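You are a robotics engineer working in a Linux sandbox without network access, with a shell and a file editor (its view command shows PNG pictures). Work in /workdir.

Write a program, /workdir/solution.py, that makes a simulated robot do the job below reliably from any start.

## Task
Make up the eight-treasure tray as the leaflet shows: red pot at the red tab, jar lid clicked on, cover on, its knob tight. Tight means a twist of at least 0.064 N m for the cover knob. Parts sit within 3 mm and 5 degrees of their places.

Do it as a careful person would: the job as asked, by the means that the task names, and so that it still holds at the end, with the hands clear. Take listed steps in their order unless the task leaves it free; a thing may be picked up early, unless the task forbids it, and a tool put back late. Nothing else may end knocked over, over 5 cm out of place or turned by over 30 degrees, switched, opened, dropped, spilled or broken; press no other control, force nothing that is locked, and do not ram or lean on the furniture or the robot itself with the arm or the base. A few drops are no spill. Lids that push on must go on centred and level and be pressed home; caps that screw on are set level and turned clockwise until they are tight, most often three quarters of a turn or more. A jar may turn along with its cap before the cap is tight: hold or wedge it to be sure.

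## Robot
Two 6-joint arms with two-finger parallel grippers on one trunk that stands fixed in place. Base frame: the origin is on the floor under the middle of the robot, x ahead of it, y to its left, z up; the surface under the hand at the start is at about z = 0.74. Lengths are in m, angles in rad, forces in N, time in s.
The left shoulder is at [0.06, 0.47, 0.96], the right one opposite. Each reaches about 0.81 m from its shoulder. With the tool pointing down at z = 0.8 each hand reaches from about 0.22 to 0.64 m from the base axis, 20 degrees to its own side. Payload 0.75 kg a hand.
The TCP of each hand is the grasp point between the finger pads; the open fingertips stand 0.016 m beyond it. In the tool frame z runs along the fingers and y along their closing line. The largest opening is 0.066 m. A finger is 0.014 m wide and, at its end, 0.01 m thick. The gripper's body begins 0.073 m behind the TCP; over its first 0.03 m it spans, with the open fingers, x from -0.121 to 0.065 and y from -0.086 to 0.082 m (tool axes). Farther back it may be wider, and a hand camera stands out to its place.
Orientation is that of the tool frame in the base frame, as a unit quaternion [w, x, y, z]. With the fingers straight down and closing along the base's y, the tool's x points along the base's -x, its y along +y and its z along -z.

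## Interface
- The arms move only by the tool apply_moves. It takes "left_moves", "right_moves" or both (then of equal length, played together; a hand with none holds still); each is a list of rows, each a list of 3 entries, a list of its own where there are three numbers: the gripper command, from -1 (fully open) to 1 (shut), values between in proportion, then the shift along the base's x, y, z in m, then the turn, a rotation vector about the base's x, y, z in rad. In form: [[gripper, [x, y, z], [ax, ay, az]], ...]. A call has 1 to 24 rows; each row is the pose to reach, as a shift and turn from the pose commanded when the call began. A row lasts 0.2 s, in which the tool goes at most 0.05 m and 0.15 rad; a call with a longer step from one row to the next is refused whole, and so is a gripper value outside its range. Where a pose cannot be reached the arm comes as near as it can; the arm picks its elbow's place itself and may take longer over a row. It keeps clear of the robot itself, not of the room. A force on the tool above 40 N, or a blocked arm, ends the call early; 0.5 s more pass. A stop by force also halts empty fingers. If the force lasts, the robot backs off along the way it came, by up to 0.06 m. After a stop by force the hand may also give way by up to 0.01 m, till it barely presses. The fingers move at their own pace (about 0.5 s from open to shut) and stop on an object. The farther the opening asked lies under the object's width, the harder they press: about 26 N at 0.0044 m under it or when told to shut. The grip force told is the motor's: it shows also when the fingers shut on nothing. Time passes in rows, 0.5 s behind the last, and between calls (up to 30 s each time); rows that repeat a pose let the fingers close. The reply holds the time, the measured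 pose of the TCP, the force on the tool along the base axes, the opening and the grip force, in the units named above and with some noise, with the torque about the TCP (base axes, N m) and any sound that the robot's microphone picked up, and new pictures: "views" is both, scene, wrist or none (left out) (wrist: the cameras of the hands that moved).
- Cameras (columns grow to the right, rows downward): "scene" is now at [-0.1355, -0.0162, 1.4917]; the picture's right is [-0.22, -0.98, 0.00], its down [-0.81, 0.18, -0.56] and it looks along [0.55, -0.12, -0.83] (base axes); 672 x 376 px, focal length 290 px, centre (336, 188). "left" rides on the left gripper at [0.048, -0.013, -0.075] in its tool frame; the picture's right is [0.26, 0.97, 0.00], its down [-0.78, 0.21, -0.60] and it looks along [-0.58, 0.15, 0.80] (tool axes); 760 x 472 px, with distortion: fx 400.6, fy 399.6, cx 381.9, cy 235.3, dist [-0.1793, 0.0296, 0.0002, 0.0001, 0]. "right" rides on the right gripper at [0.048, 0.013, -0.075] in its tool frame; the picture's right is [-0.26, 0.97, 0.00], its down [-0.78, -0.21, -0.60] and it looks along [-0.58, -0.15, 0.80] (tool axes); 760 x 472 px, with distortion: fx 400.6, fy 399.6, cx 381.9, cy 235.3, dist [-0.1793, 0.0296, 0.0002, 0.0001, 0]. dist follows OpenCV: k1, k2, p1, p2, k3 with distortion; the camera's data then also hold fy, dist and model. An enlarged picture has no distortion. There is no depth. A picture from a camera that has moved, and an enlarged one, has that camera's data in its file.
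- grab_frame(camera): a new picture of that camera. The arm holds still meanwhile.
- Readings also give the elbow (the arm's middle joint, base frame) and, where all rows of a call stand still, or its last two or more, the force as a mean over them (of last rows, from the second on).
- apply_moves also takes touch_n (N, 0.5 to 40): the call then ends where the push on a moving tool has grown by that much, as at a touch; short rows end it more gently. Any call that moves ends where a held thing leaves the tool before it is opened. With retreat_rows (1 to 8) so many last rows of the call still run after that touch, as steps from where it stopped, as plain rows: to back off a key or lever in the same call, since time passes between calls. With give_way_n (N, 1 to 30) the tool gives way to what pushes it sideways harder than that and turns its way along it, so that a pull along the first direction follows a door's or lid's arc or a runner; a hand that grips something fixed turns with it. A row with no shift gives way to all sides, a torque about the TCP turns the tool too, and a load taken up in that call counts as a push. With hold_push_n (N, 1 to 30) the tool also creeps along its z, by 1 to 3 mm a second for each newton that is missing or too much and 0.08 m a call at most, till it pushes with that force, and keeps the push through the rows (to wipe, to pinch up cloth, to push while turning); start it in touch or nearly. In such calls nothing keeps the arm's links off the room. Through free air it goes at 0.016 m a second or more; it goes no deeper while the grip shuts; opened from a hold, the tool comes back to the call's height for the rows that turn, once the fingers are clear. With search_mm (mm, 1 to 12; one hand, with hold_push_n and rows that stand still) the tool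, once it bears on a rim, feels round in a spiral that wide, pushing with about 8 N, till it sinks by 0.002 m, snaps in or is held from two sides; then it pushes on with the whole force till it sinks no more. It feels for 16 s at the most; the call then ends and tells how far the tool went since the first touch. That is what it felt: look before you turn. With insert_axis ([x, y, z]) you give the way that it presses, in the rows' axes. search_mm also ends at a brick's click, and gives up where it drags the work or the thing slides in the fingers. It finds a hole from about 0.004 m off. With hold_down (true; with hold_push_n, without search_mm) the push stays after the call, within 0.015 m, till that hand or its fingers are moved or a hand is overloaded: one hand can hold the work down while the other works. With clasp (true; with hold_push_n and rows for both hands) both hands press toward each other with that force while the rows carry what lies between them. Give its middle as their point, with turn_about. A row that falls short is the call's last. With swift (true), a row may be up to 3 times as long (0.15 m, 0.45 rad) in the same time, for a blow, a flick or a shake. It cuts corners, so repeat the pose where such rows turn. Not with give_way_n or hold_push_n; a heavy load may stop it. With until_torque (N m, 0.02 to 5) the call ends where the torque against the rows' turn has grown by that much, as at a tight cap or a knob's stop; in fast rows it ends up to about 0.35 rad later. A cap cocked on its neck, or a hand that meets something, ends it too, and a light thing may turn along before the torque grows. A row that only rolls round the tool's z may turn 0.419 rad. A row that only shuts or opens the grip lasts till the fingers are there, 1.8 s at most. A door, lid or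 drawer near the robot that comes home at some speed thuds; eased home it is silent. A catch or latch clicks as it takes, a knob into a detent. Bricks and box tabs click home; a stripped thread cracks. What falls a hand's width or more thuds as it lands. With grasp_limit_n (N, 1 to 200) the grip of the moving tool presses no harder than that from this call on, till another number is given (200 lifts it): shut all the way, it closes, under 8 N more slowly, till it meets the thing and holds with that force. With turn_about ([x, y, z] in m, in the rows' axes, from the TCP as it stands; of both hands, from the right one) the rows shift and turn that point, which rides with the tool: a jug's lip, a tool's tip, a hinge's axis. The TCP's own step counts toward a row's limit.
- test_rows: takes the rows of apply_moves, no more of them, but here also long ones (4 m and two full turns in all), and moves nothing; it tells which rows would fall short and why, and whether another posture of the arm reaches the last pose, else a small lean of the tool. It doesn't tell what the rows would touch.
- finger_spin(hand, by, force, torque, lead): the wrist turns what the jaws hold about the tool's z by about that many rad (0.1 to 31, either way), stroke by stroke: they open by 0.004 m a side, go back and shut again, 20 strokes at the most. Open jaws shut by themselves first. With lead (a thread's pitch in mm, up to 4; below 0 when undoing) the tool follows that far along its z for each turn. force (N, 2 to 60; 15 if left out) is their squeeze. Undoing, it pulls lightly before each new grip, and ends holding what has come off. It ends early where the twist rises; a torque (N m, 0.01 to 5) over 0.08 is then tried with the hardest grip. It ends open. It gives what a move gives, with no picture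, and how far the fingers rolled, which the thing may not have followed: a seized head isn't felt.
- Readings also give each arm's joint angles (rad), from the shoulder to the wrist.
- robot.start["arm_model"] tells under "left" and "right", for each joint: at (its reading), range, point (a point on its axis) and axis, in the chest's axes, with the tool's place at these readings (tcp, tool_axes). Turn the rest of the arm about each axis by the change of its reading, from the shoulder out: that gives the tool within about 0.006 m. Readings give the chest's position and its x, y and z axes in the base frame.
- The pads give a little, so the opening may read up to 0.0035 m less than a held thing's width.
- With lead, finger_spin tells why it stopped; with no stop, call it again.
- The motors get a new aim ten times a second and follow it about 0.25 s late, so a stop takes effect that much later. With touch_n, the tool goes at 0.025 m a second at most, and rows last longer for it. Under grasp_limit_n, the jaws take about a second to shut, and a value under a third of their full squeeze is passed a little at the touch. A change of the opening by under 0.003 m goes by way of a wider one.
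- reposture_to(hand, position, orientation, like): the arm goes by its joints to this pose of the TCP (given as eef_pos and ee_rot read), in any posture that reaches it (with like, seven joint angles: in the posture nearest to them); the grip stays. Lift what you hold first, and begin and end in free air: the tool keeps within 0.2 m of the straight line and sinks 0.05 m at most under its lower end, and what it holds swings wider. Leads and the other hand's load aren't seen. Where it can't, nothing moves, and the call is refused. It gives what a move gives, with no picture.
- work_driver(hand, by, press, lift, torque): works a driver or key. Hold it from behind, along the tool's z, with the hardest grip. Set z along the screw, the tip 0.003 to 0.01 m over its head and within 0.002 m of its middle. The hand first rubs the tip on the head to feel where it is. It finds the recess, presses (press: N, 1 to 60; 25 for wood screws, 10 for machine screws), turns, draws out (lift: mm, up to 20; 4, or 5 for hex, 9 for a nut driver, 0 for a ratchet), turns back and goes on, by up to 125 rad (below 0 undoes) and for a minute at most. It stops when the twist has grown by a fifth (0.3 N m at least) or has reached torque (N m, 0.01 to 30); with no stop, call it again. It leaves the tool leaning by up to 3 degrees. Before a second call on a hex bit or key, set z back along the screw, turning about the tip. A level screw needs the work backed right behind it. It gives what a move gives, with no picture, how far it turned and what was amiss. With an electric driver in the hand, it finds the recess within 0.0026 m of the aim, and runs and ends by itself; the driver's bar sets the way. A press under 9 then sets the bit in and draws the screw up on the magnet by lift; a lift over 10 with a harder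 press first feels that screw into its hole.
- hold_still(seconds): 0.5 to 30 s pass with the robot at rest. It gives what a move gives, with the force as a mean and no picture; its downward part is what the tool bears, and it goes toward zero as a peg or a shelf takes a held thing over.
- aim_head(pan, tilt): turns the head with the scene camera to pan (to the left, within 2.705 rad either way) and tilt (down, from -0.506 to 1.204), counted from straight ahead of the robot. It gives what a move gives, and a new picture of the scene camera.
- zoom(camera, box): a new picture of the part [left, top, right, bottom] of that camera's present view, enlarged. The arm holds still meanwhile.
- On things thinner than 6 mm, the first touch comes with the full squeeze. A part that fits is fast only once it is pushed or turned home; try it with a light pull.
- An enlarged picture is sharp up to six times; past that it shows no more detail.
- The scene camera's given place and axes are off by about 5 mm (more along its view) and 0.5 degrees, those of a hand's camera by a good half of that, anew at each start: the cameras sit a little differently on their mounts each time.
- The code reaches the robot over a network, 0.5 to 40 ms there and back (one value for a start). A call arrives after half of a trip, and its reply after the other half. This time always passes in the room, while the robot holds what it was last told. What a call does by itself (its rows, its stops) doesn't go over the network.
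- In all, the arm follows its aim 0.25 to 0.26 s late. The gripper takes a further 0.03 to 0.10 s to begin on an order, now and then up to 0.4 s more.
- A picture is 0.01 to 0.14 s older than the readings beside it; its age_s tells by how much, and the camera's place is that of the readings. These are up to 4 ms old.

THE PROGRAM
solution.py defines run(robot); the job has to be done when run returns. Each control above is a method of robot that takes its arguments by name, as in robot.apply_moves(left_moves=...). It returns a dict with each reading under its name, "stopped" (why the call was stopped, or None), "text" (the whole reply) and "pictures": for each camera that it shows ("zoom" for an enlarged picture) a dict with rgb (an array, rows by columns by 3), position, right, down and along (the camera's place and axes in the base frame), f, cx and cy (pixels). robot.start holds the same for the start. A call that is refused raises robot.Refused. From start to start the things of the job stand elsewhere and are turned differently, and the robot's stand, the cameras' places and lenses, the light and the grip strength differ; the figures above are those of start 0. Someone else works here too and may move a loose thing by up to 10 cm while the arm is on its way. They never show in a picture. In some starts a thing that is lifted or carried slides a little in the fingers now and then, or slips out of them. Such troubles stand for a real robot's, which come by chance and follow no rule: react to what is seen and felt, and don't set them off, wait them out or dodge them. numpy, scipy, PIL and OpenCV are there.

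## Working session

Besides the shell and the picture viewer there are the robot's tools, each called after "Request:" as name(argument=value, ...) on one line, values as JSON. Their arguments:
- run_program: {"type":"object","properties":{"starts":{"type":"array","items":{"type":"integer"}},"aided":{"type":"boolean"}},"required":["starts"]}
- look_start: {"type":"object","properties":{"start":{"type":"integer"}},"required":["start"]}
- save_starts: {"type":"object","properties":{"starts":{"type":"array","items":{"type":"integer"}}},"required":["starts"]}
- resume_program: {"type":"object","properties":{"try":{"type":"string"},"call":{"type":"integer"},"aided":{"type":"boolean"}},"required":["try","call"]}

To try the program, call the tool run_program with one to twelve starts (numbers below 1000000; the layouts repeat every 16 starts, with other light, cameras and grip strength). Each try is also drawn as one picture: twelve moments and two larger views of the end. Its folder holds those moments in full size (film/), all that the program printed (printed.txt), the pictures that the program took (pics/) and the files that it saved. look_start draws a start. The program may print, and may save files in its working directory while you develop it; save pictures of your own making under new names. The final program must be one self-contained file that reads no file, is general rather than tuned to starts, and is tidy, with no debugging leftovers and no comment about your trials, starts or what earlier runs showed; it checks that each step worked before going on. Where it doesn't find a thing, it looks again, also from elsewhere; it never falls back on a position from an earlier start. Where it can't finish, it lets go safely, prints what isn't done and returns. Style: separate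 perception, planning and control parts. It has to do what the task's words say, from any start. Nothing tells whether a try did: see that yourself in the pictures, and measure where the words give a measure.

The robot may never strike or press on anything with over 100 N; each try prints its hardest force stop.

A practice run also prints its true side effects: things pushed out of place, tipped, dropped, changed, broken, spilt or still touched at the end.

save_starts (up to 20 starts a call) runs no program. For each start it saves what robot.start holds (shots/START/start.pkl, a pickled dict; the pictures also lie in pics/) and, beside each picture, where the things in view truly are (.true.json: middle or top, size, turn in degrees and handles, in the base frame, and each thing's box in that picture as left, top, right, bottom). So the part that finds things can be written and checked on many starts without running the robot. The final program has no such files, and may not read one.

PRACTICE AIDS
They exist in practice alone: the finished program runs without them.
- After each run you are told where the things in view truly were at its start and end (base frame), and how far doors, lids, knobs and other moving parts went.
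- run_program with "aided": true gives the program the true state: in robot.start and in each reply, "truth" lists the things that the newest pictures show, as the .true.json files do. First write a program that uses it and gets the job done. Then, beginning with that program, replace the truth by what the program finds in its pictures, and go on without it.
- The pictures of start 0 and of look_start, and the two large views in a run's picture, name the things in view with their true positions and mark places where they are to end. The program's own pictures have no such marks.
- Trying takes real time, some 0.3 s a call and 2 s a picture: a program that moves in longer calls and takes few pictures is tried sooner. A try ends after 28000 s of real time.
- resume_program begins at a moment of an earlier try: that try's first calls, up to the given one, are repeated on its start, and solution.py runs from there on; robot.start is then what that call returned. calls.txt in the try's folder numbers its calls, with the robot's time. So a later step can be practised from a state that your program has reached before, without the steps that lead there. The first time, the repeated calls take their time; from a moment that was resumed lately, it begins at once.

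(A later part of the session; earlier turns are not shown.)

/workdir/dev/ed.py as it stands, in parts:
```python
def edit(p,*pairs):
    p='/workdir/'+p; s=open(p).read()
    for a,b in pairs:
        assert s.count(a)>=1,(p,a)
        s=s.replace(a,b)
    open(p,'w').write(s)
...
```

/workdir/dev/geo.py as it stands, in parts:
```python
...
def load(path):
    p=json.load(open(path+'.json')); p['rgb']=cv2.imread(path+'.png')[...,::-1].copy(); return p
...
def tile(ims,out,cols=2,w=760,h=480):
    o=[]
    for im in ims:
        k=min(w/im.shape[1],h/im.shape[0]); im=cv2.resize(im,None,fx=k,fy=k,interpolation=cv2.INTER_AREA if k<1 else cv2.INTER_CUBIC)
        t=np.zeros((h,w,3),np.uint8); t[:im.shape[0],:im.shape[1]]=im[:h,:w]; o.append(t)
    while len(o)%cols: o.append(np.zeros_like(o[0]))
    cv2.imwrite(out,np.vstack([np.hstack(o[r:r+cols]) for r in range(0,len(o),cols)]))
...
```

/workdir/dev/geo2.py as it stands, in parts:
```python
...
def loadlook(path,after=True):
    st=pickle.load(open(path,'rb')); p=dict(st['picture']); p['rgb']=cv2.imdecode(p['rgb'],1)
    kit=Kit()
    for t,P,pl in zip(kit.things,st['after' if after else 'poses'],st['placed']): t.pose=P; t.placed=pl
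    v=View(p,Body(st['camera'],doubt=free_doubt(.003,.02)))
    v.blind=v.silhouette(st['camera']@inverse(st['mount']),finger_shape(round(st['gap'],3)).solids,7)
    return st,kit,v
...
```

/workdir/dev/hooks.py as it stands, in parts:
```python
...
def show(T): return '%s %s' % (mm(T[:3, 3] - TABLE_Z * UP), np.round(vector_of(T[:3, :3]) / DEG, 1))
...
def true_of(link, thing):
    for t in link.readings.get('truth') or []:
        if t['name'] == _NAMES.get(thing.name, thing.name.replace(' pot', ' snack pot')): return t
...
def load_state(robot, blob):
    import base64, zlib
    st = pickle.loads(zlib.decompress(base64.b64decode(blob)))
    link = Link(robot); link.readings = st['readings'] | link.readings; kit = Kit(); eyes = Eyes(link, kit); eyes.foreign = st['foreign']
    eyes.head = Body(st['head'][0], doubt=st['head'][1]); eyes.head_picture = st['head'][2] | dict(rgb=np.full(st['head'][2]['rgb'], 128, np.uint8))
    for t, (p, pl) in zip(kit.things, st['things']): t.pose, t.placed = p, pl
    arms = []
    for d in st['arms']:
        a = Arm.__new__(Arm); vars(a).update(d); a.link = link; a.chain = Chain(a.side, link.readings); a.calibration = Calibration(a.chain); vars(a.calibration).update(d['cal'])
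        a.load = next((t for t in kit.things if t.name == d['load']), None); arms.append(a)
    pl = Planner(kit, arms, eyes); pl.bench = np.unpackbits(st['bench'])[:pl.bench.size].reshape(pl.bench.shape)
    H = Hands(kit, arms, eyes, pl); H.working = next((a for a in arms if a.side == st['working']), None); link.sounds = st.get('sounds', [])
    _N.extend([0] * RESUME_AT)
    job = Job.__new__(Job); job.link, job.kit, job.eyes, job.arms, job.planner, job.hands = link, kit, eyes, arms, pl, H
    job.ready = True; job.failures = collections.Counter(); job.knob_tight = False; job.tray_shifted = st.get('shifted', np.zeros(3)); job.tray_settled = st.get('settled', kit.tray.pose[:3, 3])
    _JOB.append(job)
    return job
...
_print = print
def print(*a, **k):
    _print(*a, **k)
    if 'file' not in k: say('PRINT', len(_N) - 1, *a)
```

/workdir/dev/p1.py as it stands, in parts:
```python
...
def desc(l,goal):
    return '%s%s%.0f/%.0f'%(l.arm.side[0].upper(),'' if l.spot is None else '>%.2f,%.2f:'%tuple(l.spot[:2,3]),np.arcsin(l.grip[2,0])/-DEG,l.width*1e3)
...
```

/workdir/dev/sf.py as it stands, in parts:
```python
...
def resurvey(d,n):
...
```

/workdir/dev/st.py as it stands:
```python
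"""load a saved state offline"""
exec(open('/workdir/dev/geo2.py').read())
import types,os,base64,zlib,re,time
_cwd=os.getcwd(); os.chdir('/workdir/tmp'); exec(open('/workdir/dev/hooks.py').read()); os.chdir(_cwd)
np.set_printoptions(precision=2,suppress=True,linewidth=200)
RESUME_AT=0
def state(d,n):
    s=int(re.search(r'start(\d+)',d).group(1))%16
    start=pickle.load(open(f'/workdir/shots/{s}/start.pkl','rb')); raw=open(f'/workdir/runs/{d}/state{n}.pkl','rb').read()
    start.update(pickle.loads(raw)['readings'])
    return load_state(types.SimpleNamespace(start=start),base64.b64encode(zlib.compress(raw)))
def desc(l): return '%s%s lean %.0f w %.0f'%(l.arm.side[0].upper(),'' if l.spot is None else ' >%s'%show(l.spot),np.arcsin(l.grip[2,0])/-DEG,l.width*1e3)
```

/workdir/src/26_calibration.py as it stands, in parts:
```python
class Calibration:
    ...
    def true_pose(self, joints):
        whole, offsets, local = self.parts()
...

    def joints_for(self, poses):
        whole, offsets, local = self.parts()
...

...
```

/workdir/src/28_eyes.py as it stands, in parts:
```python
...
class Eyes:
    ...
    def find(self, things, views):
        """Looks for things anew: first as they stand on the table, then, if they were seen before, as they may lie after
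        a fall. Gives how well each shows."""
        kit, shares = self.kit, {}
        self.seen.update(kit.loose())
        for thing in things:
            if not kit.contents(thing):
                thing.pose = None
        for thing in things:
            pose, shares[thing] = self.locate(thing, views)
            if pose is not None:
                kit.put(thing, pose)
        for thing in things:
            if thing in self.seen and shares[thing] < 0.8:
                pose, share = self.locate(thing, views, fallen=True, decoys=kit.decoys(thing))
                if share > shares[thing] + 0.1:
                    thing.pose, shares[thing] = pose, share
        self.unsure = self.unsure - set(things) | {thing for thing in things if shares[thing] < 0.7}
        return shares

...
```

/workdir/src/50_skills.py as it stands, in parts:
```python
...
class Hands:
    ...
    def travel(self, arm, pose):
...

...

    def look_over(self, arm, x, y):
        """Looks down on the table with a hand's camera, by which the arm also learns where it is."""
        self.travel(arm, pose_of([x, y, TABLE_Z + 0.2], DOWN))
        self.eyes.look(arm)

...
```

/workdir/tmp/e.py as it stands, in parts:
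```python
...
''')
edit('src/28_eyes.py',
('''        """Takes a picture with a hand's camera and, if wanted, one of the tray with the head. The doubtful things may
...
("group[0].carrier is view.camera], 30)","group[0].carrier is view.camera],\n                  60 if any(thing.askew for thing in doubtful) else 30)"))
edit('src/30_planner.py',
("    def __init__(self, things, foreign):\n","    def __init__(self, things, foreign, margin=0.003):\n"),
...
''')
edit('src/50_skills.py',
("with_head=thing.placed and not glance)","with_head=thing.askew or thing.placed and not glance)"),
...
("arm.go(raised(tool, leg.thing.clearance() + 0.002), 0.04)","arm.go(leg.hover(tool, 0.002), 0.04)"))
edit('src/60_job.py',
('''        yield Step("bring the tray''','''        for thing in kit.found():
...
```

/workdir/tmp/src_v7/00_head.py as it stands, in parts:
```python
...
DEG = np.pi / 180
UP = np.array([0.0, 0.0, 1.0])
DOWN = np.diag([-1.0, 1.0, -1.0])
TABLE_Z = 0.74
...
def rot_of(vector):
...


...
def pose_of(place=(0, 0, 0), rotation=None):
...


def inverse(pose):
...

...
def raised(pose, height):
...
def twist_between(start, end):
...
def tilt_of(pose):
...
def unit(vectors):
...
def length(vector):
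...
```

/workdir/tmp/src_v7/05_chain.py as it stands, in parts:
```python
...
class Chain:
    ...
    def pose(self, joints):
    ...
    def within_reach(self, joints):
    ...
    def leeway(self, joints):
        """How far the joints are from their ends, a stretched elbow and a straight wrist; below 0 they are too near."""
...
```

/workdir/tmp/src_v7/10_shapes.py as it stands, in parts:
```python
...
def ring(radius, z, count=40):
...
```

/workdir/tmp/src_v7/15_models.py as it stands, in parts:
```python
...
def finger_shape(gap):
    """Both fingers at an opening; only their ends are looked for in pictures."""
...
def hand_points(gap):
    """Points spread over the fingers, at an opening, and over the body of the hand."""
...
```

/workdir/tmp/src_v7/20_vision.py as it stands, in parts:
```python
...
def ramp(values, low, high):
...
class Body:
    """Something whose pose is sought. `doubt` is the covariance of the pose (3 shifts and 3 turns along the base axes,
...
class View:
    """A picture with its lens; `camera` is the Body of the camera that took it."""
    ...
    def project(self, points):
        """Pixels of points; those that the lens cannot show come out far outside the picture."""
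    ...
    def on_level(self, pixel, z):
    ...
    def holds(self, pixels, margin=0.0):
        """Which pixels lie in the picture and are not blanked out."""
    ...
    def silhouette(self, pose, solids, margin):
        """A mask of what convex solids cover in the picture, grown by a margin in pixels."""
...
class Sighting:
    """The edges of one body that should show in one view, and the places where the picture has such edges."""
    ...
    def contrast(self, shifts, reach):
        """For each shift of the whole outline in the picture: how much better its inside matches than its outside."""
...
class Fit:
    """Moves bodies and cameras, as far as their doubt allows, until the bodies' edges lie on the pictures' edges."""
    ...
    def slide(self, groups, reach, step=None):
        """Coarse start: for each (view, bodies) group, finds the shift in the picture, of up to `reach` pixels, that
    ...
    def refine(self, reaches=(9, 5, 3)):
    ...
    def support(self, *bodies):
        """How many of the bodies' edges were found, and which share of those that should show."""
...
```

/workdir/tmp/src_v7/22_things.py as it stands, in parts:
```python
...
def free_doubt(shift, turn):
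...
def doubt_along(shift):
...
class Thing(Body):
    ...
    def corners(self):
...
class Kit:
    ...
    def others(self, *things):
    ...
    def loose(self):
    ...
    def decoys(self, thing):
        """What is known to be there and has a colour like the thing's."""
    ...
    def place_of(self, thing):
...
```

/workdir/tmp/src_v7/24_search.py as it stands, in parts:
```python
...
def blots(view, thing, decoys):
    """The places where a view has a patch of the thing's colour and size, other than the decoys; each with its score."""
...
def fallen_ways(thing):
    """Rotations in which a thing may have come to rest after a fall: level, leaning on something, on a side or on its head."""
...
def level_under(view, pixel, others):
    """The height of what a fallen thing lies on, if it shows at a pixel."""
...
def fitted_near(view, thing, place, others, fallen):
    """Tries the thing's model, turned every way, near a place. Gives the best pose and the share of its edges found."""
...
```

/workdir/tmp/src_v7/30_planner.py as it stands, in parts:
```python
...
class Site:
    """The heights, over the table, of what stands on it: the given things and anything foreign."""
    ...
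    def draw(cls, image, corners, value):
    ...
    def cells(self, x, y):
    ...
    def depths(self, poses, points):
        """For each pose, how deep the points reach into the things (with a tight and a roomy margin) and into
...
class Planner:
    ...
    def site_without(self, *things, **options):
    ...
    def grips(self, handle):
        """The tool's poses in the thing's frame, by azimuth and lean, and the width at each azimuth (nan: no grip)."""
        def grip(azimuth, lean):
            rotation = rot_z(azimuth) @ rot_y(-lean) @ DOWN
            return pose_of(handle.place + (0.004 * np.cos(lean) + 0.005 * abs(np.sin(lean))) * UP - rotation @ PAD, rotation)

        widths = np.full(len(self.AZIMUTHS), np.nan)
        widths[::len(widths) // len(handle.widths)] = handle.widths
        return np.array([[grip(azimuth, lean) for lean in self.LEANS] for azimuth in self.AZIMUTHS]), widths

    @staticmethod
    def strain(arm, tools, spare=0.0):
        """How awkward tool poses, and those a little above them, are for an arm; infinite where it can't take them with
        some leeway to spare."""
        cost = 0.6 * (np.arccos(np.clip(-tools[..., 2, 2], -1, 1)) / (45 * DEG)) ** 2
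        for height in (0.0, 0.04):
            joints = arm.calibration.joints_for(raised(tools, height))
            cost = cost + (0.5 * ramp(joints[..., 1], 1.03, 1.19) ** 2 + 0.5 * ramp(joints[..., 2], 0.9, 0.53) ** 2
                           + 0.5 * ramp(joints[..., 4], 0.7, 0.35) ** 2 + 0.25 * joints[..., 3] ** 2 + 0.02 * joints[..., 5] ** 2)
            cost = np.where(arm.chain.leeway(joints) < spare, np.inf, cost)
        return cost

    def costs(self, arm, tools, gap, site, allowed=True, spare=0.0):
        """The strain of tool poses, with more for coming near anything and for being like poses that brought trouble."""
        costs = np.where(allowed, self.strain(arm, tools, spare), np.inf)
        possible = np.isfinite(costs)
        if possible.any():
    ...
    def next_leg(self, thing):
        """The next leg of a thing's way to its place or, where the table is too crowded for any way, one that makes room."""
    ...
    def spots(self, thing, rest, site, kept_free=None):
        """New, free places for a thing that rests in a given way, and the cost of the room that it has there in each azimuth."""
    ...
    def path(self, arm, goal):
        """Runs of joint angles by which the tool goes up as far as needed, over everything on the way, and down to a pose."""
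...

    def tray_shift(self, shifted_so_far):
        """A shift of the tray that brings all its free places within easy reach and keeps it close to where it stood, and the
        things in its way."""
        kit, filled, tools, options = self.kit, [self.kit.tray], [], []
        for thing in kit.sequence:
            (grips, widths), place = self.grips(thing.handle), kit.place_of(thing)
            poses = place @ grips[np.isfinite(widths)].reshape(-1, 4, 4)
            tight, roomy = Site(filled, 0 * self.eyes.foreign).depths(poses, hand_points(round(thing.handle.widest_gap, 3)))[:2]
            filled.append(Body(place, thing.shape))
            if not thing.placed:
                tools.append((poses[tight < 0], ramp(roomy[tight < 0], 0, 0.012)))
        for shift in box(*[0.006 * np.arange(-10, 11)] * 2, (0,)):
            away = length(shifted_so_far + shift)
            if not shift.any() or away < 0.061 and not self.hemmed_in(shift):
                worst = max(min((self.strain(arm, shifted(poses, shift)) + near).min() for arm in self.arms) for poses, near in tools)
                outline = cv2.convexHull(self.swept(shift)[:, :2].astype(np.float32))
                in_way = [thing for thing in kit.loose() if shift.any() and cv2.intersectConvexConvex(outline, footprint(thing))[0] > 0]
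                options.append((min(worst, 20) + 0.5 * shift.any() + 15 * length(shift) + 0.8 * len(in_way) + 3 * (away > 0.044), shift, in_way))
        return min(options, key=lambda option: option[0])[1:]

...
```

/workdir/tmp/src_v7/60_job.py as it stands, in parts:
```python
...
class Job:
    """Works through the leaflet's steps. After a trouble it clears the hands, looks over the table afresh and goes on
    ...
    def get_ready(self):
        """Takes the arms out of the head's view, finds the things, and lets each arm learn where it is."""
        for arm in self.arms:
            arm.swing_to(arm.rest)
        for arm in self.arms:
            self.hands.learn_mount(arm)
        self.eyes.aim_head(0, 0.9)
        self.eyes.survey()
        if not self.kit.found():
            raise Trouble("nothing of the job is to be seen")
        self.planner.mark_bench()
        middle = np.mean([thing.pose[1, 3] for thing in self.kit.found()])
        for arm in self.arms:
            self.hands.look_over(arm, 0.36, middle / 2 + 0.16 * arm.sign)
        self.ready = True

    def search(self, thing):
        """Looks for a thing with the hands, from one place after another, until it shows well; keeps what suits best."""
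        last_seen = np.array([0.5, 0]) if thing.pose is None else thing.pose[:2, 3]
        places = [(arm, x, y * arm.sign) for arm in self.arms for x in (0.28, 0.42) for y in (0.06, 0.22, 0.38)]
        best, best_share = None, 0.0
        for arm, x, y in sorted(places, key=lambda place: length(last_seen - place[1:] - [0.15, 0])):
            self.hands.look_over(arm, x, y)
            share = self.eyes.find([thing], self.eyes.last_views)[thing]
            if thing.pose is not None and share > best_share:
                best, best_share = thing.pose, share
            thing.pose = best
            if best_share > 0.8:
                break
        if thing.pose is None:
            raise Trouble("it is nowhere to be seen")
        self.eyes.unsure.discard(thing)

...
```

View /workdir/tmp/a.png

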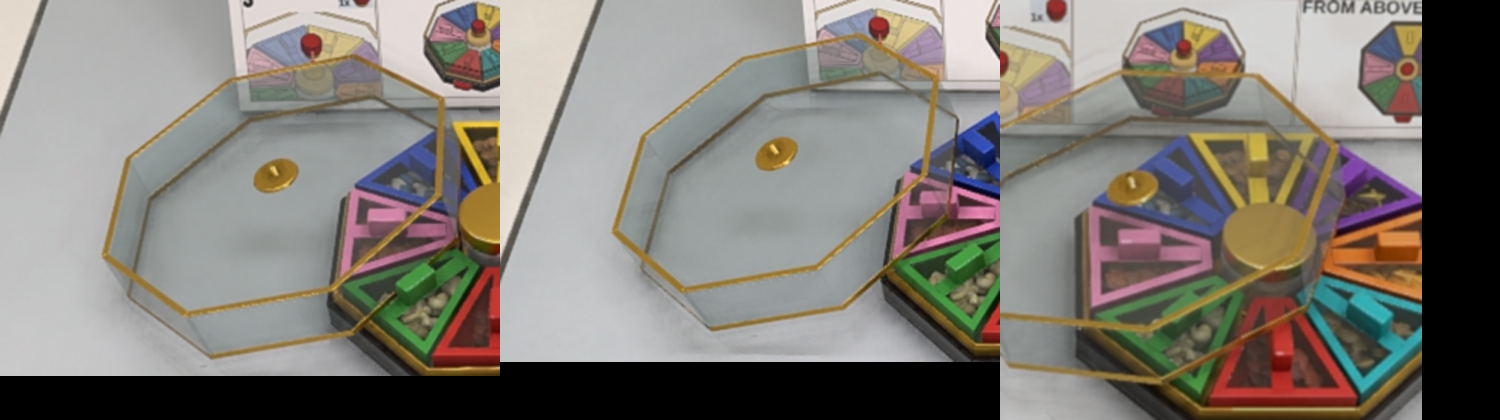

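```bash
cd /workdir; export OMP_NUM_THREADS=1 OPENBLAS_NUM_THREADS=1; cat > dev/t3.py <<'E'
exec(open('/workdir/dev/sf.py').read().split("if __name__")[0])
ims=[]
for a in sys.argv[1:]:
    d,n=a.split(':'); j=resurvey(d,n); thing=j.kit.cover; tr=true_of(j.link,thing)
    vs=[View(z,j.eyes.head) for z in j.zooms[:4]]; c=np.array(tr['centre']); others=j.kit.others(thing)
    view=max(vs,key=lambda v:v.holds(v.project(ring(.116,0,16)+c)).mean())
    place=max(blots(view,thing,j.kit.decoys(thing)),key=lambda l:l[0])[1]
    reach = (0.004 + 0.2 * thing.blot[1]) * view.focal[0] / length(place - view.eye); step = max(2.0, reach / 7)
    shifts = np.mgrid[-reach:reach + 0.1:step, -reach:reach + 0.1:step].reshape(2, -1).T
    blot, sight = thing.blot[2] * UP, unit(place - view.eye); pixel = view.project(place + blot)
    doubt = free_doubt(0.008, 8 * DEG) + doubt_along(0.02 * sight); level=level_under(view,pixel,others); trials=[]
    _print(a,'reach',reach,'level',level,'px/mm',view.focal[0] / length(place - view.eye)/1e3,thing in j.eyes.seen)
    for way in fallen_ways(thing):
        height = level - ((thing.shape.hull.corners - blot) @ way[2]).min()
        body = Body(pose_of(view.on_level(pixel, height) - way @ blot, way), thing.shape, doubt); s=Sighting(view,body,[])
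        trials.append((s.contrast(shifts, 1.5 + step / 2).max() / len(s.edges), body))
    res=[]
    for con,body in sorted(trials,key=lambda t:-t[0])[:16]:
        t0=tilt_of(body.pose); fit = Fit([view], [body], others, fixed_cameras=True).slide([(view, [body])], reach)
        f,sh=fit.refine((12,7,4,3)).support(body); res.append((sh,fit)); _print('  %.2f %.0f>%.0f %.2f'%(con,t0/DEG,tilt_of(body.pose)/DEG,sh),end='')
    _print(); ims.append(draw(view,max(res,key=lambda r:r[0])[1])[...,:])
tile(ims,'tmp/a.png',3,600,420)
E
python3 dev/t3.py 028_start71:461 028_start73:436 028_start59:405
```

```text
028_start71:461 reach 8.646989544610081 level 0.74 px/mm 0.9007280775635502 False
  0.30 12>11 0.93  0.24 12>11 0.93  0.16 12>10 0.27  0.15 12>11 0.93  0.14 12>15 0.24  0.13 30>29 0.20  0.13 12>11 0.93  0.13 12>11 0.93  0.13 30>28 0.19  0.12 0>1 0.26  0.12 12>12 0.32  0.12 30>29 0.23  0.12 12>11 0.92  0.12 12>11 0.93  0.11 12>7 0.32  0.11 0>11 0.93
028_start73:436 reach 8.44542831203665 level 0.74 px/mm 0.879732115837151 False
  0.42 12>14 0.96  0.28 12>14 0.96  0.25 12>14 0.96  0.18 0>3 0.29  0.17 12>14 0.96  0.14 0>5 0.30  0.13 12>10 0.33  0.13 30>31 0.24  0.13 0>2 0.25  0.13 12>10 0.33  0.13 12>14 0.96  0.13 0>3 0.30  0.12 12>14 0.96  0.12 30>26 0.27  0.12 30>28 0.25  0.11 12>14 0.96
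028_start59:405 reach 8.897286024690114 level 0.7660068944826934 px/mm 0.9268006275718869 False
  0.16 12>15 0.83  0.15 0>4 0.43  0.14 12>15 0.82  0.14 0>1 0.30  0.13 12>14 0.36  0.12 12>13 0.26  0.12 30>37 0.21  0.12 12>11 0.24  0.12 0>4 0.41  0.12 30>26 0.23  0.12 30>31 0.33  0.11 30>38 0.29  0.11 12>15 0.82  0.11 30>30 0.24  0.11 12>17 0.32  0.11 12>15 0.83
```

```bash
cd /workdir; export OMP_NUM_THREADS=1 OPENBLAS_NUM_THREADS=1; python3 - <<'E'
import sys; sys.path.insert(0,'dev'); from ed import *
edit('src/28_eyes.py',('''        self.seen.update(kit.loose())
        for thing in things:
            if not''','''        for thing in things:
            if not'''),('''        self.unsure = self.unsure -''','''        self.seen.update(kit.loose())
        self.unsure = self.unsure -'''))
edit('dev/hooks.py',("    job = Job.__new__(Job);","    eyes.seen.update(kit.things[1:]); job = Job.__new__(Job);"))
E
python3 dev/sf.py 028_start71:461 028_start73:436 028_start59:405 028_start59:294 028_start100:693 028_start100:786 028_start100:823 2>&1 | cut -c1-200; grep -n "DROP\|PRINT" runs/028_start100/dev.txt | cut -c1-170
```

```text
028_start71:461 cover err [-0.1  0.  -1.9] tilt 11 true ([0.564, 0.21, 0.791], 11) 11s
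     left w 4 tool z [-0.03 -0.19 -0.98] -> [ 0. -0. -1.] [430. 308.   0.] [ 0.  0. 60.] 1s
028_start71:461 cover knob err [-1.4  2.2 -0.5] tilt 0 true ([0.666, -0.411, 0.753], 0) 11s
028_start73:436 cover err [ 0.4  0.  -1.8] tilt 14 true ([0.561, 0.243, 0.795], 14) 7s
     left w 4 tool z [-0.   -0.24 -0.97] -> [ 0. -0. -1.] [430. 308.   0.] [ 0.  0. 45.] 1s
028_start73:436 cover knob err [-1.7  2.  -0.5] tilt 0 true ([0.718, -0.311, 0.753], 0) 7s
028_start59:405 cover err [-0.2  0.6 -1. ] tilt 15 true ([0.537, -0.045, 0.797], 15) 15s
     right w 4 tool z [ 0.22  0.28 -0.94] -> [-0.5   0.29 -0.82] [ 430. -388.    0.] [  0.   0. 120.] 1s
028_start59:405 cover knob err [-2.1  1.1 -0.5] tilt 0 true ([0.588, -0.463, 0.753], 0) 15s
028_start59:294 blue pot err [ 0.4 -0.2 -0. ] tilt 0 true ([0.321, -0.109, 0.765], 0) 2s
028_start59:294 cover knob err [-2.   1.3 -0.5] tilt 0 true ([0.588, -0.463, 0.753], 0) 2s
028_start100:693 cover err [ 0.1  0.  -1.6] tilt 14 true ([0.608, 0.172, 0.797], 14) 6s
     left w 4 tool z [ 0.24 -0.21 -0.95] -> [ 0.34  0.   -0.94] [598. 364.   0.] [0. 0. 0.] 1s
028_start100:693 cover knob err [-0.4  2.2 -0.5] tilt 0 true ([0.708, -0.261, 0.753], 0) 6s
028_start100:786 cover knob err [ 72.7   3.8 -65.5] tilt 0 true ([0.63, 0.034, 0.818], 0) 2s
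028_start100:823 cover knob err [ 72.9   3.8 -65.5] tilt 0 true ([0.63, 0.034, 0.818], 0) 3s
229:PRINT 390 Could not put the yellow pot in its place: no way found to bring the yellow pot to its place.
235:PRINT 398 Could not set the pink pot upright: no way found to pick up the pink pot.
241:PRINT 402 Could not set the pink pot upright: no way found to pick up the pink pot.
260:PRINT 423 Could not put the yellow pot in its place: the right arm was stopped: stopped in row 3 (right hand): the held thing left the tool; the commanded pose is now
283:PRINT 462 Could not set the pink pot upright: no way found to pick up the pink pot.
289:PRINT 470 Could not set the pink pot upright: no way found to pick up the pink pot.
302:PRINT 480 Planning anew: the pink pot has been moved.
426:DROP cover row 7 of 12 at [584.1 123.2  78.9] [ 0.3 -0.3  0.6] ['snap']
427:PRINT 685 Could not put the cover in its place: the left arm was stopped: dropped on purpose.
485:DROP cover knob row 14 of 19 at [589.3 100.3  95.6] [ 0.2 -0.8 58.2] ['snap']
486:PRINT 777 Could not put the cover knob in its place: the right arm was stopped: dropped on purpose.
515:PRINT 815 Could not set the cover knob upright: no way found to pick up the cover knob.
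520:PRINT 823 Could not put the cover knob in its place: no way found to bring the cover knob to its place.
547:PRINT 858 Could not put the cover knob in its place: no way found to bring the cover knob to its place.
552:PRINT 866 Could not put the cover knob in its place: no way found to bring the cover knob to its place.
579:PRINT 901 Could not set the cover knob upright: no way found to pick up the cover knob.
584:PRINT 909 Could not put the cover knob in its place: no way found to bring the cover knob to its place.
782:PRINT 1249 The tray is made up and its knob is tight.
```

```bash
cd /workdir; sed -n '486,620p' runs/028_start100/dev.txt | grep "look\|find\|survey" | awk '/look/ {printf "%s %s ", $1,$3; next} {print}' | cut -c1-150 | head -42
```

```text
  find 4 ['cover knob 0.50 False'] 0.0s
[786] survey 2.7s
look135 left   find 1 ['cover knob 0.58 [750.4  55.6   0. ] [0. 0. 0.]'] 0.2s
look136 left   find 1 ['cover knob 0.50 False'] 3.0s
look137 right   find 1 ['cover knob 0.50 False'] 0.1s
look138 right   find 1 ['cover knob 0.50 False'] 3.1s
look139 left   find 1 ['cover knob 0.70 [866.9 252.4  14.3] [-75.1  62.9  77.3]'] 0.9s
look140 left   find 1 ['cover knob 0.50 False'] 2.0s
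look141 right   find 1 ['cover knob 0.50 False'] 2.6s
look142 right   find 1 ['cover knob 0.50 False'] 0.0s
look143 left   find 1 ['cover knob 0.50 False'] 0.5s
look144 left   find 1 ['cover knob 0.50 False'] 1.7s
look145 right   find 1 ['cover knob 0.50 False'] 2.5s
look146 right   find 1 ['cover knob 0.50 False'] 2.7s
  find 4 ['cover knob 0.84 [701.6  52.6   0. ] [0.  0.  0.2]'] 0.1s
[823] survey 2.7s
[827] survey 2.1s
look147 left   find 1 ['cover knob 0.60 [719.1  55.4   0. ] [0.  0.  0.1]'] 2.8s
look148 right   find 1 ['cover knob 0.50 False'] 2.4s
look149 left   find 1 ['cover knob 0.50 False'] 2.6s
look150 left   find 1 ['cover knob 0.60 [632.4  48.9  61.6] [-2.1  0.1  0.1]'] 2.9s
look151 right   find 1 ['cover knob 0.50 False'] 1.3s
look152 right   find 1 ['cover knob 0.50 False'] 0.9s
look153 left   find 1 ['cover knob 0.50 False'] 0.8s
look154 left   find 1 ['cover knob 0.50 False'] 2.0s
look155 right   find 1 ['cover knob 0.51 [ 800.3 -461.6    0. ] [0.  0.  0.3]'] 2.5s
look156 left   find 1 ['cover knob 0.50 False'] 0.5s
look157 right   find 1 ['cover knob 0.50 False'] 3.3s
look158 right   find 1 ['cover knob 0.62 [ 906.5 -477.     0. ] [0.  0.  0.1]'] 4.2s
  find 4 ['cover knob 0.87 [701.3  52.8   0. ] [0.  0.  0.2]'] 0.2s
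[866] survey 3.2s
[870] survey 2.5s
look159 left   find 1 ['cover knob 0.60 [717.4  54.9   0. ] [0.  0.  0.1]'] 3.0s
look160 right   find 1 ['cover knob 0.50 False'] 3.5s
look161 left   find 1 ['cover knob 0.50 False'] 2.3s
look162 left   find 1 ['cover knob 0.50 False'] 2.8s
look163 right   find 1 ['cover knob 0.50 False'] 1.7s
look164 right   find 1 ['cover knob 0.50 False'] 2.6s
look165 left   find 1 ['cover knob 0.50 False'] 1.1s
look166 left   find 1 ['cover knob 0.50 False'] 1.7s
look167 right   find 1 ['cover knob 0.50 False'] 2.9s
look168 left   find 1 ['cover knob 0.50 False'] 0.5s
```

```bash
cd /workdir; export OMP_NUM_THREADS=1 OPENBLAS_NUM_THREADS=1; cat > dev/t4.py <<'E'
exec(open('/workdir/dev/geo2.py').read())
def mm(v): return np.round(np.asarray(v)*1e3)
ims=[]
for n in sys.argv[2:]:
    st,kit,v=loadlook(f'runs/{sys.argv[1]}/look{int(n):03d}.pkl'); v=View(dict(st['picture'],rgb=cv2.imdecode(st['picture']['rgb'],1)),v.camera,st['white'])
    v.blind=v.silhouette(st['camera']@inverse(st['mount']),finger_shape(round(st['gap'],3)).solids,7)
    k=kit.knob; k.pose=None; c=np.array([.632,.049,.818]); u=v.project(c)
    L=sorted(blots(v,k,kit.decoys(k)),key=lambda l:-l[0]); d=[length(v.project(p+.02*UP)-u) for s,p in L]
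    i=int(np.argmin(d)) if d else -1
    r=fitted_near(v,k,L[i][1],kit.others(k),True) if d else (None,0)
    print(n,u.round(),'leads',len(L),'rank',i,d and (round(d[i]),round(float(L[i][0]),2)),[round(float(s),2) for s,_ in L[:6]],r[0] is not None and mm(r[0][:3,3]),round(r[1],2))
    im=np.clip(v.image*190,0,255).astype(np.uint8)[...,::-1].copy()
    for s,p in L[:6]: cv2.circle(im,tuple(v.project(p+.02*UP).round().astype(int)),9,(0,255,0),2)
    ims.append(im)
tile(ims,'tmp/a.png',3,570,354)
E
python3 dev/t4.py 028_start100 147 148 149 150 151 152
```

```text
147 [296. 348.] leads 7 rank 2 (16, 0.37) [0.54, 0.48, 0.37, 0.24, 0.24, 0.08] [651.  36. 803.] 0.53
148 [588. 324.] leads 5 rank 3 (106, 0.17) [0.47, 0.35, 0.28, 0.17, 0.07] [797.  -2. 755.] 0.4
149 [106. 299.] leads 4 rank 1 (163, 0.46) [0.47, 0.46, 0.27, 0.22] [509.  97. 778.] 0.35
150 [284. 427.] leads 16 rank 2 (13, 0.45) [0.47, 0.46, 0.45, 0.42, 0.4, 0.38] [632.  49. 802.] 0.6
151 [570. 407.] leads 3 rank 0 (71, 0.51) [0.51, 0.11, 0.1] [795.   6. 752.] 0.57
152 [761. 268.] leads 2 rank 0 (441, 0.46) [0.46, 0.45] [ 654. -349.  756.] 0.45
```

View /workdir/tmp/a.png

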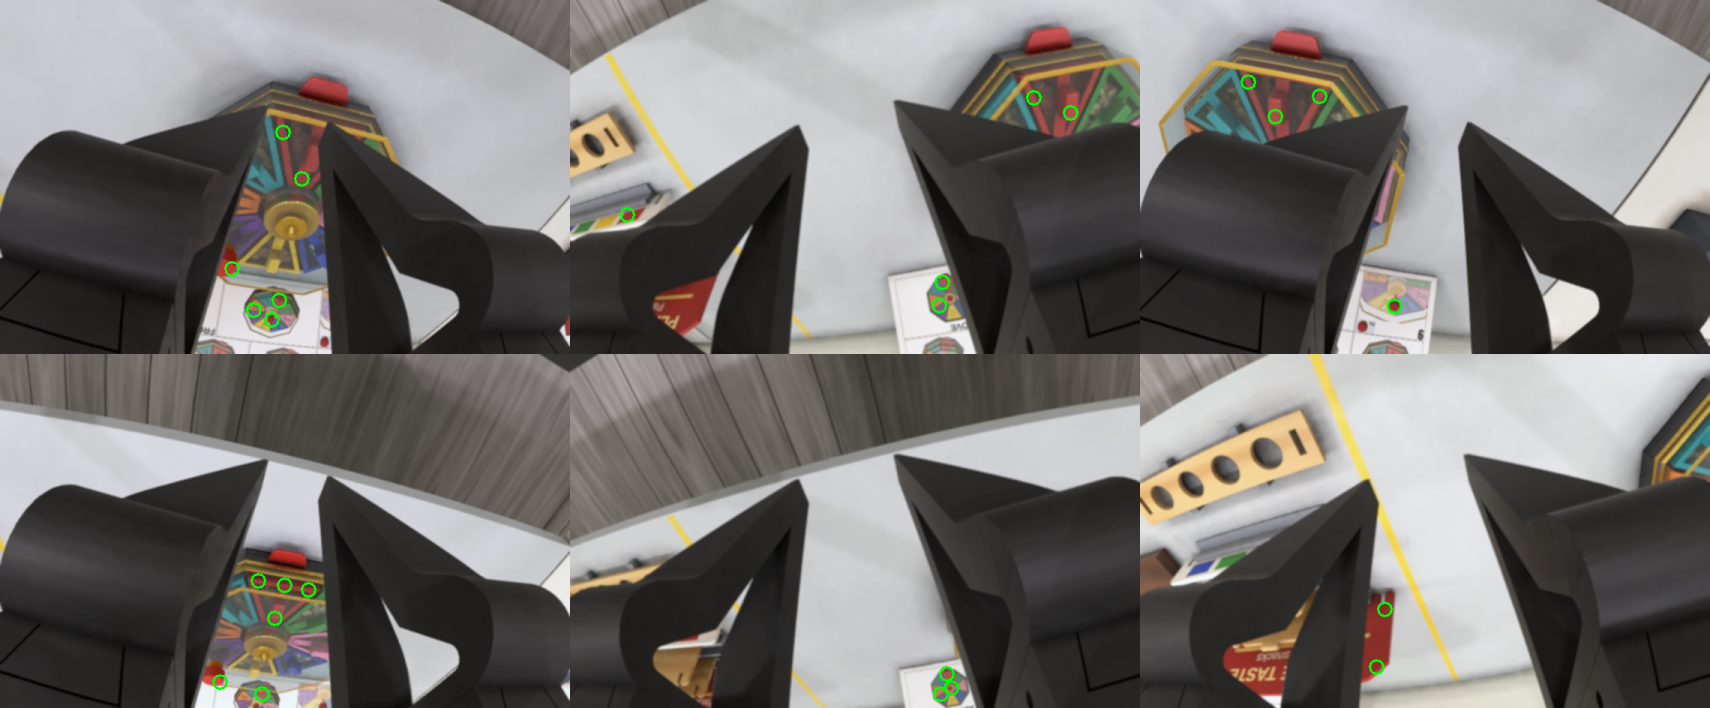

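```bash
cd /workdir; export OMP_NUM_THREADS=1 OPENBLAS_NUM_THREADS=1; python3 - <<'E'
import sys; sys.path.insert(0,'dev'); from ed import *
edit('src/50_skills.py',('''    def look_over(self, arm, x, y):
        """Looks down on the table with a hand's camera, by which the arm also learns where it is."""
        self.travel(arm, pose_of([x, y, TABLE_Z + 0.2], DOWN))
''','''    def look_over(self, arm, x, y):
        """Looks down on a place of the table with a hand's camera, by which the arm also learns where it is."""
        self.travel(arm, self.planner.lookout(arm, x, y))
'''))
edit('src/30_planner.py',('''    def tray_shift(self''','''    @staticmethod
    def lookout(arm, x, y):
        """A pose from which a hand's camera sees a place of the table past the fingers; for a far place it leans outward."""
        outward = np.r_[[x, y] - arm.chain.shoulder[:2], 0]
        lean = 30 * DEG * ramp(length(outward), 0.52, 0.75)
        over = pose_of([x, y, TABLE_Z], rot_of(lean * np.cross(unit(outward), UP)) @ DOWN) @ pose_of([0.06, 0, -0.2])
        return raised(over, TABLE_Z + 0.2 - over[2, 3])

    def tray_shift(self'''))
edit('src/60_job.py',('''look_over(arm, 0.36, middle''','''look_over(arm, 0.42, middle'''),
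('''        last_seen = np.array([0.5, 0]) if thing.pose is None else thing.pose[:2, 3]
        places = [(arm, x, y * arm.sign) for arm in self.arms for x in (0.28, 0.42) for y in (0.06, 0.22, 0.38)]
        best, best_share = None, 0.0
        for arm, x, y in sorted(places, key=lambda place: length(last_seen - place[1:] - [0.15, 0])):
            self.hands.look_over(arm, x, y)
''','''        last_seen = np.array([0.5, 0]) if thing.pose is None else thing.pose[:2, 3]
        places = [last_seen, *itertools.product((0.36, 0.51, 0.66), (0.08, -0.08, 0.26, -0.26, 0.44, -0.44))]
        best, best_share = None, 0.0
        for x, y in sorted(places, key=lambda place: length(last_seen - place)):
            thing.pose = None
            self.hands.look_over(self.arms[int(y < 0)], x, y)
'''))
E
cat > dev/t5.py <<'E'
exec(open('/workdir/dev/st.py').read())
j=state('028_start100',357)
for x,y in [*itertools.product((0.36, 0.51, 0.66), (0.08, 0.26, 0.44)),(.72,0.0),(.8,.1),(.42,-0.0),(.42,.1),(.42,.16),(.28,0.0)]:
    a=j.arms[0]; P=j.planner.lookout(a,x,y); q=a.calibration.joints_for(P); T=a.calibration.true_pose(a.chain.within_reach(q))
    v=View(dict(pickle.load(open('shots/4/start.pkl','rb'))['pictures']['left']),Body(T@a.mount))
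    _print((x,y),show(P),'leeway %.2f'%a.chain.leeway(q),mm(twist_between(P,T)[:3]),v.project(np.array([x,y,TABLE_Z+.02])).round())
E
python3 dev/t5.py
```

```text
(0.36, 0.08) [300.  80. 200.] [  0. 180.   0.] leeway 0.61 [-0. -0. -0.] [362. 140.]
(0.36, 0.26) [300. 260. 200.] [  0. 180.   0.] leeway 0.63 [-0. -0.  0.] [362. 140.]
(0.36, 0.44) [300. 440. 200.] [  0. 180.   0.] leeway 0.34 [-0. -0.  0.] [362. 140.]
(0.51, 0.08) [424.6 102.  200. ] [  0.  172.3  -9.7] leeway 0.65 [-0.  0. -0.] [360. 135.]
(0.51, 0.26) [450. 260. 200.] [  0. 180.   0.] leeway 0.64 [-0.  0.  0.] [362. 140.]
(0.51, 0.44) [450. 440. 200.] [  0. 180.   0.] leeway 0.73 [-0.  0. -0.] [362. 140.]
(0.66, 0.08) [531.8 124.3 200. ] [  0.  157.5 -19.4] leeway 0.59 [ 0.  0. -0.] [373. 112.]
(0.66, 0.26) [552.6 276.6 200. ] [  0.  165.6  -7.2] leeway 0.69 [-0. -0. -0.] [363. 128.]
(0.66, 0.44) [564.4 441.8 200. ] [  0.  169.5  -0.8] leeway 0.74 [-0.  0.  0.] [362. 133.]
(0.72, 0.0) [583.9  54.2 200. ] [  0.  153.8 -23.9] leeway -0.12 [-2.2  1.8  0. ] [378. 105.]
(0.8, 0.1) [657.  141.5 200. ] [  0.  152.1 -18.2] leeway -0.27 [-11.1   6.5  -2.6] [368. 108.]
(0.42, -0.0) [340.4  25.5 200. ] [  0.  173.9 -11.3] leeway 0.59 [-0. -0. -0.] [360. 136.]
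(0.42, 0.1) [360. 100. 200.] [  0. 180.   0.] leeway 0.57 [-0. -0. -0.] [362. 140.]
(0.42, 0.16) [360. 160. 200.] [  0. 180.   0.] leeway 0.66 [-0.  0.  0.] [362. 140.]
(0.28, 0.0) [220.   0. 200.] [  0. 180.   0.] leeway 0.51 [-0. -0. -0.] [362. 140.]
```

```bash
cd /workdir; export OMP_NUM_THREADS=1 OPENBLAS_NUM_THREADS=1; cat > dev/t6.py <<'E'
exec(open('/workdir/dev/sf.py').read().split("if __name__")[0])
st=pickle.load(open('runs/028_start100/survey398.pkl','rb'))
j=state('028_start100',357); kit,pl=j.kit,j.planner
for t,P,p in zip(kit.things,st['poses'],st['placed']): t.pose,t.placed=P,p
for t in kit.things: _print(t.name,show(t.pose),t.placed,end='; ')
thing=kit.pots[4]; place=kit.place_of(thing)
site,(grips,widths),gap=pl.site_without(thing),pl.grips(thing.handle),thing.handle.widest_gap
allowed=np.isfinite(widths)[:,None]
fetch=np.array([pl.costs(a,thing.pose@grips,gap,site,allowed) for a in j.arms]); deliver=np.array([pl.costs(a,place@grips,gap,site,allowed) for a in j.arms])
_print()
for k in (0,1):
  for a in (0,6,12,18):
    f=np.isfinite(fetch[k,a]); d=np.isfinite(deliver[k,a])
    if f.any() or d.any(): _print(k,a,'fetch',(pl.LEANS[f]/DEG).round().astype(int).tolist(),'deliver',(pl.LEANS[d]/DEG).round().astype(int).tolist())
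places,room=pl.spots(thing,thing.upright,site); _print(len(places),mm(places).round().astype(int).tolist()[:60])
try: _print(desc(pl.next_leg(thing)))
except Trouble as e: _print(e)
im=np.dstack([site.taken*120+pl.bench*80]*3).astype(np.uint8); im[site.cells(*places.T)]=(0,255,0); Site.draw(im,thing.corners(),255)
cv2.imwrite('tmp/a.png',cv2.resize(im[::-1,::-1],None,fx=1.5,fy=1.5,interpolation=cv2.INTER_NEAREST))
E
python3 dev/t6.py
```

```text
tray [578.7 108.5   0. ] [  -0.     0.  -179.1] False; red pot [509.5 107.2   6. ] [ 0.  -0.   0.6] True; teal pot [530.2  58.3   6. ] [ 0.  -0.  46.2] True; orange pot [580.7  37.7   6. ] [-0.  -0.  90.8] True; purple pot [629.3  59.1   6. ] [  0.    0.  136.5] True; yellow pot [ 680.5 -137.8   -0. ] [-0.  -0.  19.5] False; blue pot [507.9 472.7   0. ] [-0.  -0.  15.3] False; pink pot [ 393.2 -217.2    0. ] [ -0.    0.  111.5] False; green pot [427.6 318.   -0. ] [ 0. -0. -2.] False; cover [609.8 350.3  -0. ] [-0.  -0.  -0.3] False; seed jar [579.4 108.1   6. ] [ 0.  -0.  60.7] True; jar lid [579.4 108.8  46. ] [   0.     0.  -119.1] True; Traceback (most recent call last):
  File "/workdir/dev/t6.py", line 5, in <module>
    for t in kit.things: _print(t.name,show(t.pose),t.placed,end='; ')
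                                       ~~~~^^^^^^^^
  File "<string>", line 11, in show
TypeError: 'NoneType' object is not subscriptable
```

View /workdir/tmp/a.png

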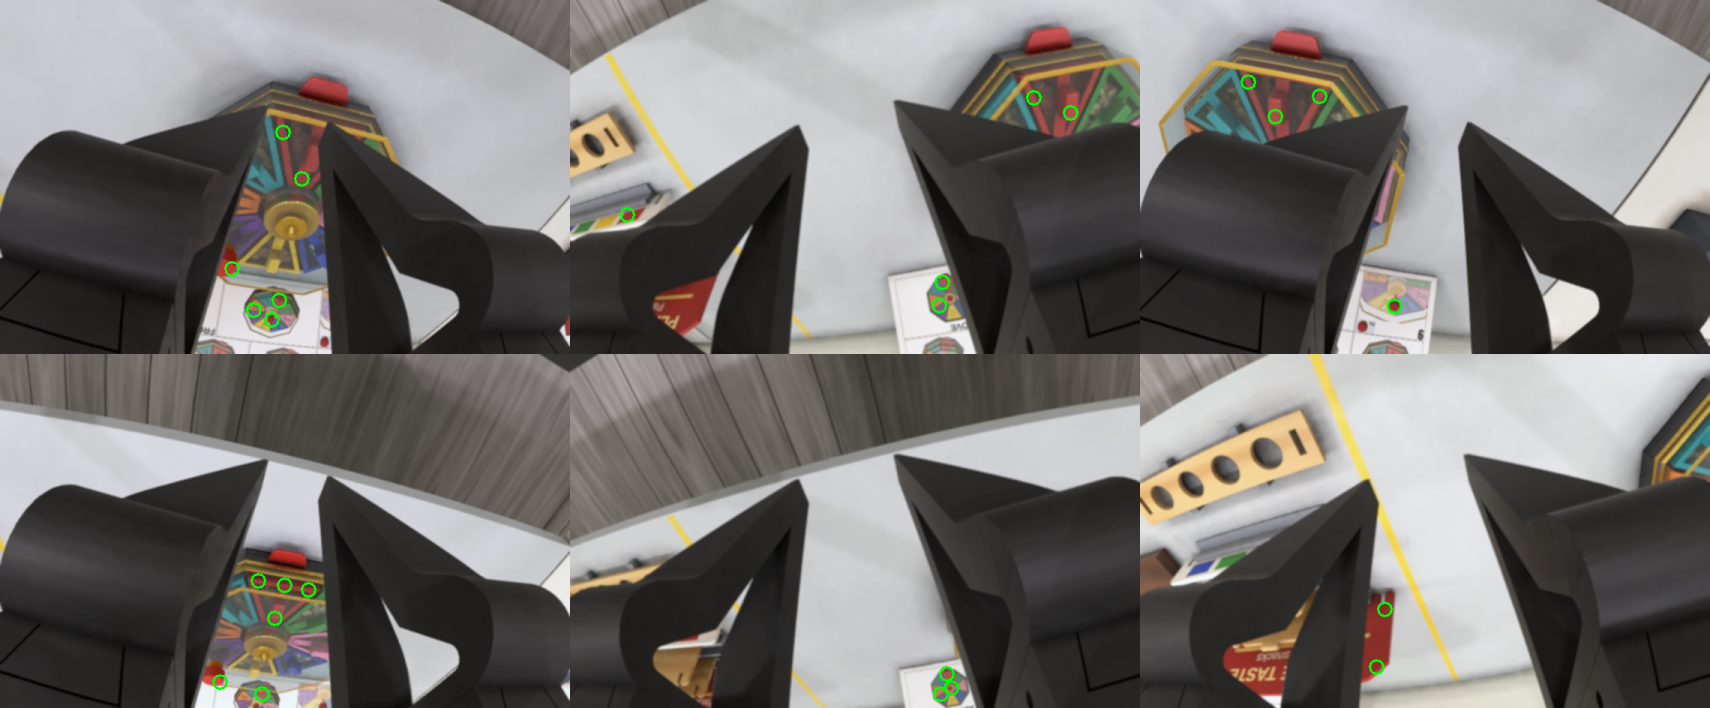

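```bash
cd /workdir; export OMP_NUM_THREADS=1 OPENBLAS_NUM_THREADS=1; sed -i '/^for t in kit.things: _print/d' dev/t6.py; python3 dev/t6.py
```

```text
0 12 fetch [] deliver [45]
1 0 fetch [30, 35, 40] deliver []
118 [[394, 116], [394, 120], [402, -140], [402, -112], [402, -84], [402, -56], [402, -28], [402, 0], [402, 28], [402, 56], [402, 84], [402, 112], [402, 140], [402, 168], [402, 196], [402, 224], [402, 420], [402, 448], [414, 440], [430, -168], [430, -140], [430, -112], [430, -84], [430, -56], [430, -28], [430, 0], [430, 28], [430, 196], [430, 224], [430, 252], [430, 392], [430, 420], [430, 448], [458, -196], [458, -168], [458, -140], [458, -112], [458, -84], [458, -56], [458, -28], [458, 0], [458, 224], [458, 252], [486, -280], [486, -252], [486, -224], [486, -196], [486, -168], [486, -140], [486, -112], [486, -84], [486, -56], [486, -28], [486, 252], [514, -280], [514, -252], [514, -224], [514, -196], [514, -168], [514, -140]]
R >[484.1 -48.8   0. ] [  0.   0. 105.] lean 35 w 12
```

```bash
cd /workdir; export OMP_NUM_THREADS=1 OPENBLAS_NUM_THREADS=1; cat src/05_chain.py | sed -n 1,70p | grep -n -A14 "LIMITS\|def leeway" | head -50; cat >> dev/t6.py <<'E'
pl.LEANS=np.arange(30,66,2.5)*DEG; grips,widths=pl.grips(thing.handle); a=j.arms[0]
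for n,l in enumerate(pl.LEANS):
    T=place@grips[12,n]; q=a.calibration.joints_for(T); _print('%.1f'%(l/DEG),q,'leeway %.3f %.3f'%(a.chain.leeway(q),a.chain.leeway(a.calibration.joints_for(raised(T,.04)))),mm(site.depths(T[None],hand_points(round(gap,3)))[:3,0]))
_print(j.tray_shifted)
E
python3 dev/t6.py | tail -16
```

```text
65:    def leeway(self, joints):
66-        """How far the joints are from their ends, a stretched elbow and a straight wrist; below 0 they are too near."""
67-        return np.minimum(joints - self.EASY_LOW, self.EASY_HIGH - joints).min(axis=-1)
30.0 [-0.68  1.22  0.09  0.46  1.07 -0.75] leeway -0.445 -0.480 [-13.2   8.  -44. ]
32.5 [-0.69  1.23  0.19  0.5   1.03 -0.78] leeway -0.350 -0.380 [-12.   8. -44.]
35.0 [-0.7   1.23  0.28  0.54  1.   -0.81] leeway -0.257 -0.284 [-14.6   8.  -44. ]
37.5 [-0.71  1.24  0.37  0.59  0.97 -0.84] leeway -0.169 -0.190 [-14.   8. -44.]
40.0 [-0.72  1.25  0.45  0.64  0.94 -0.88] leeway -0.084 -0.100 [-13.3   8.  -44. ]
42.5 [-0.72  1.22  0.55  0.71  0.87 -0.96] leeway -0.029 0.007 [ -9.2   8.  -44. ]
45.0 [-0.73  1.19  0.64  0.8   0.81 -1.04] leeway 0.000 0.066 [ -4.7   9.1 -44. ]
47.5 [-0.74  1.17  0.7   0.88  0.76 -1.13] leeway 0.021 0.091 [ -0.2  10.1 -44. ]
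50.0 [-0.75  1.15  0.76  0.98  0.73 -1.23] leeway 0.036 0.109 [  4.4  13.4 -44. ]
52.5 [-0.75  1.14  0.8   1.08  0.7  -1.33] leeway 0.046 0.121 [  9.  18. -44.]
55.0 [-0.76  1.14  0.84  1.19  0.68 -1.43] leeway 0.052 0.130 [ 13.6  22.6 -44. ]
57.5 [-0.77  1.14  0.87  1.29  0.67 -1.53] leeway 0.054 0.135 [ 18.2  27.2 -44. ]
60.0 [-0.77  1.14  0.9   1.4   0.67 -1.64] leeway 0.053 0.136 [ 22.9  31.9 -39.7]
62.5 [-0.78  1.14  0.92  1.5   0.68 -1.73] leeway 0.049 0.135 [ 27.5  36.5 -35.1]
65.0 [-0.78  1.15  0.94  1.59  0.69 -1.83] leeway 0.043 0.131 [ 32.1  41.1 -30.5]
[-0.04  0.02  0.  ]
```

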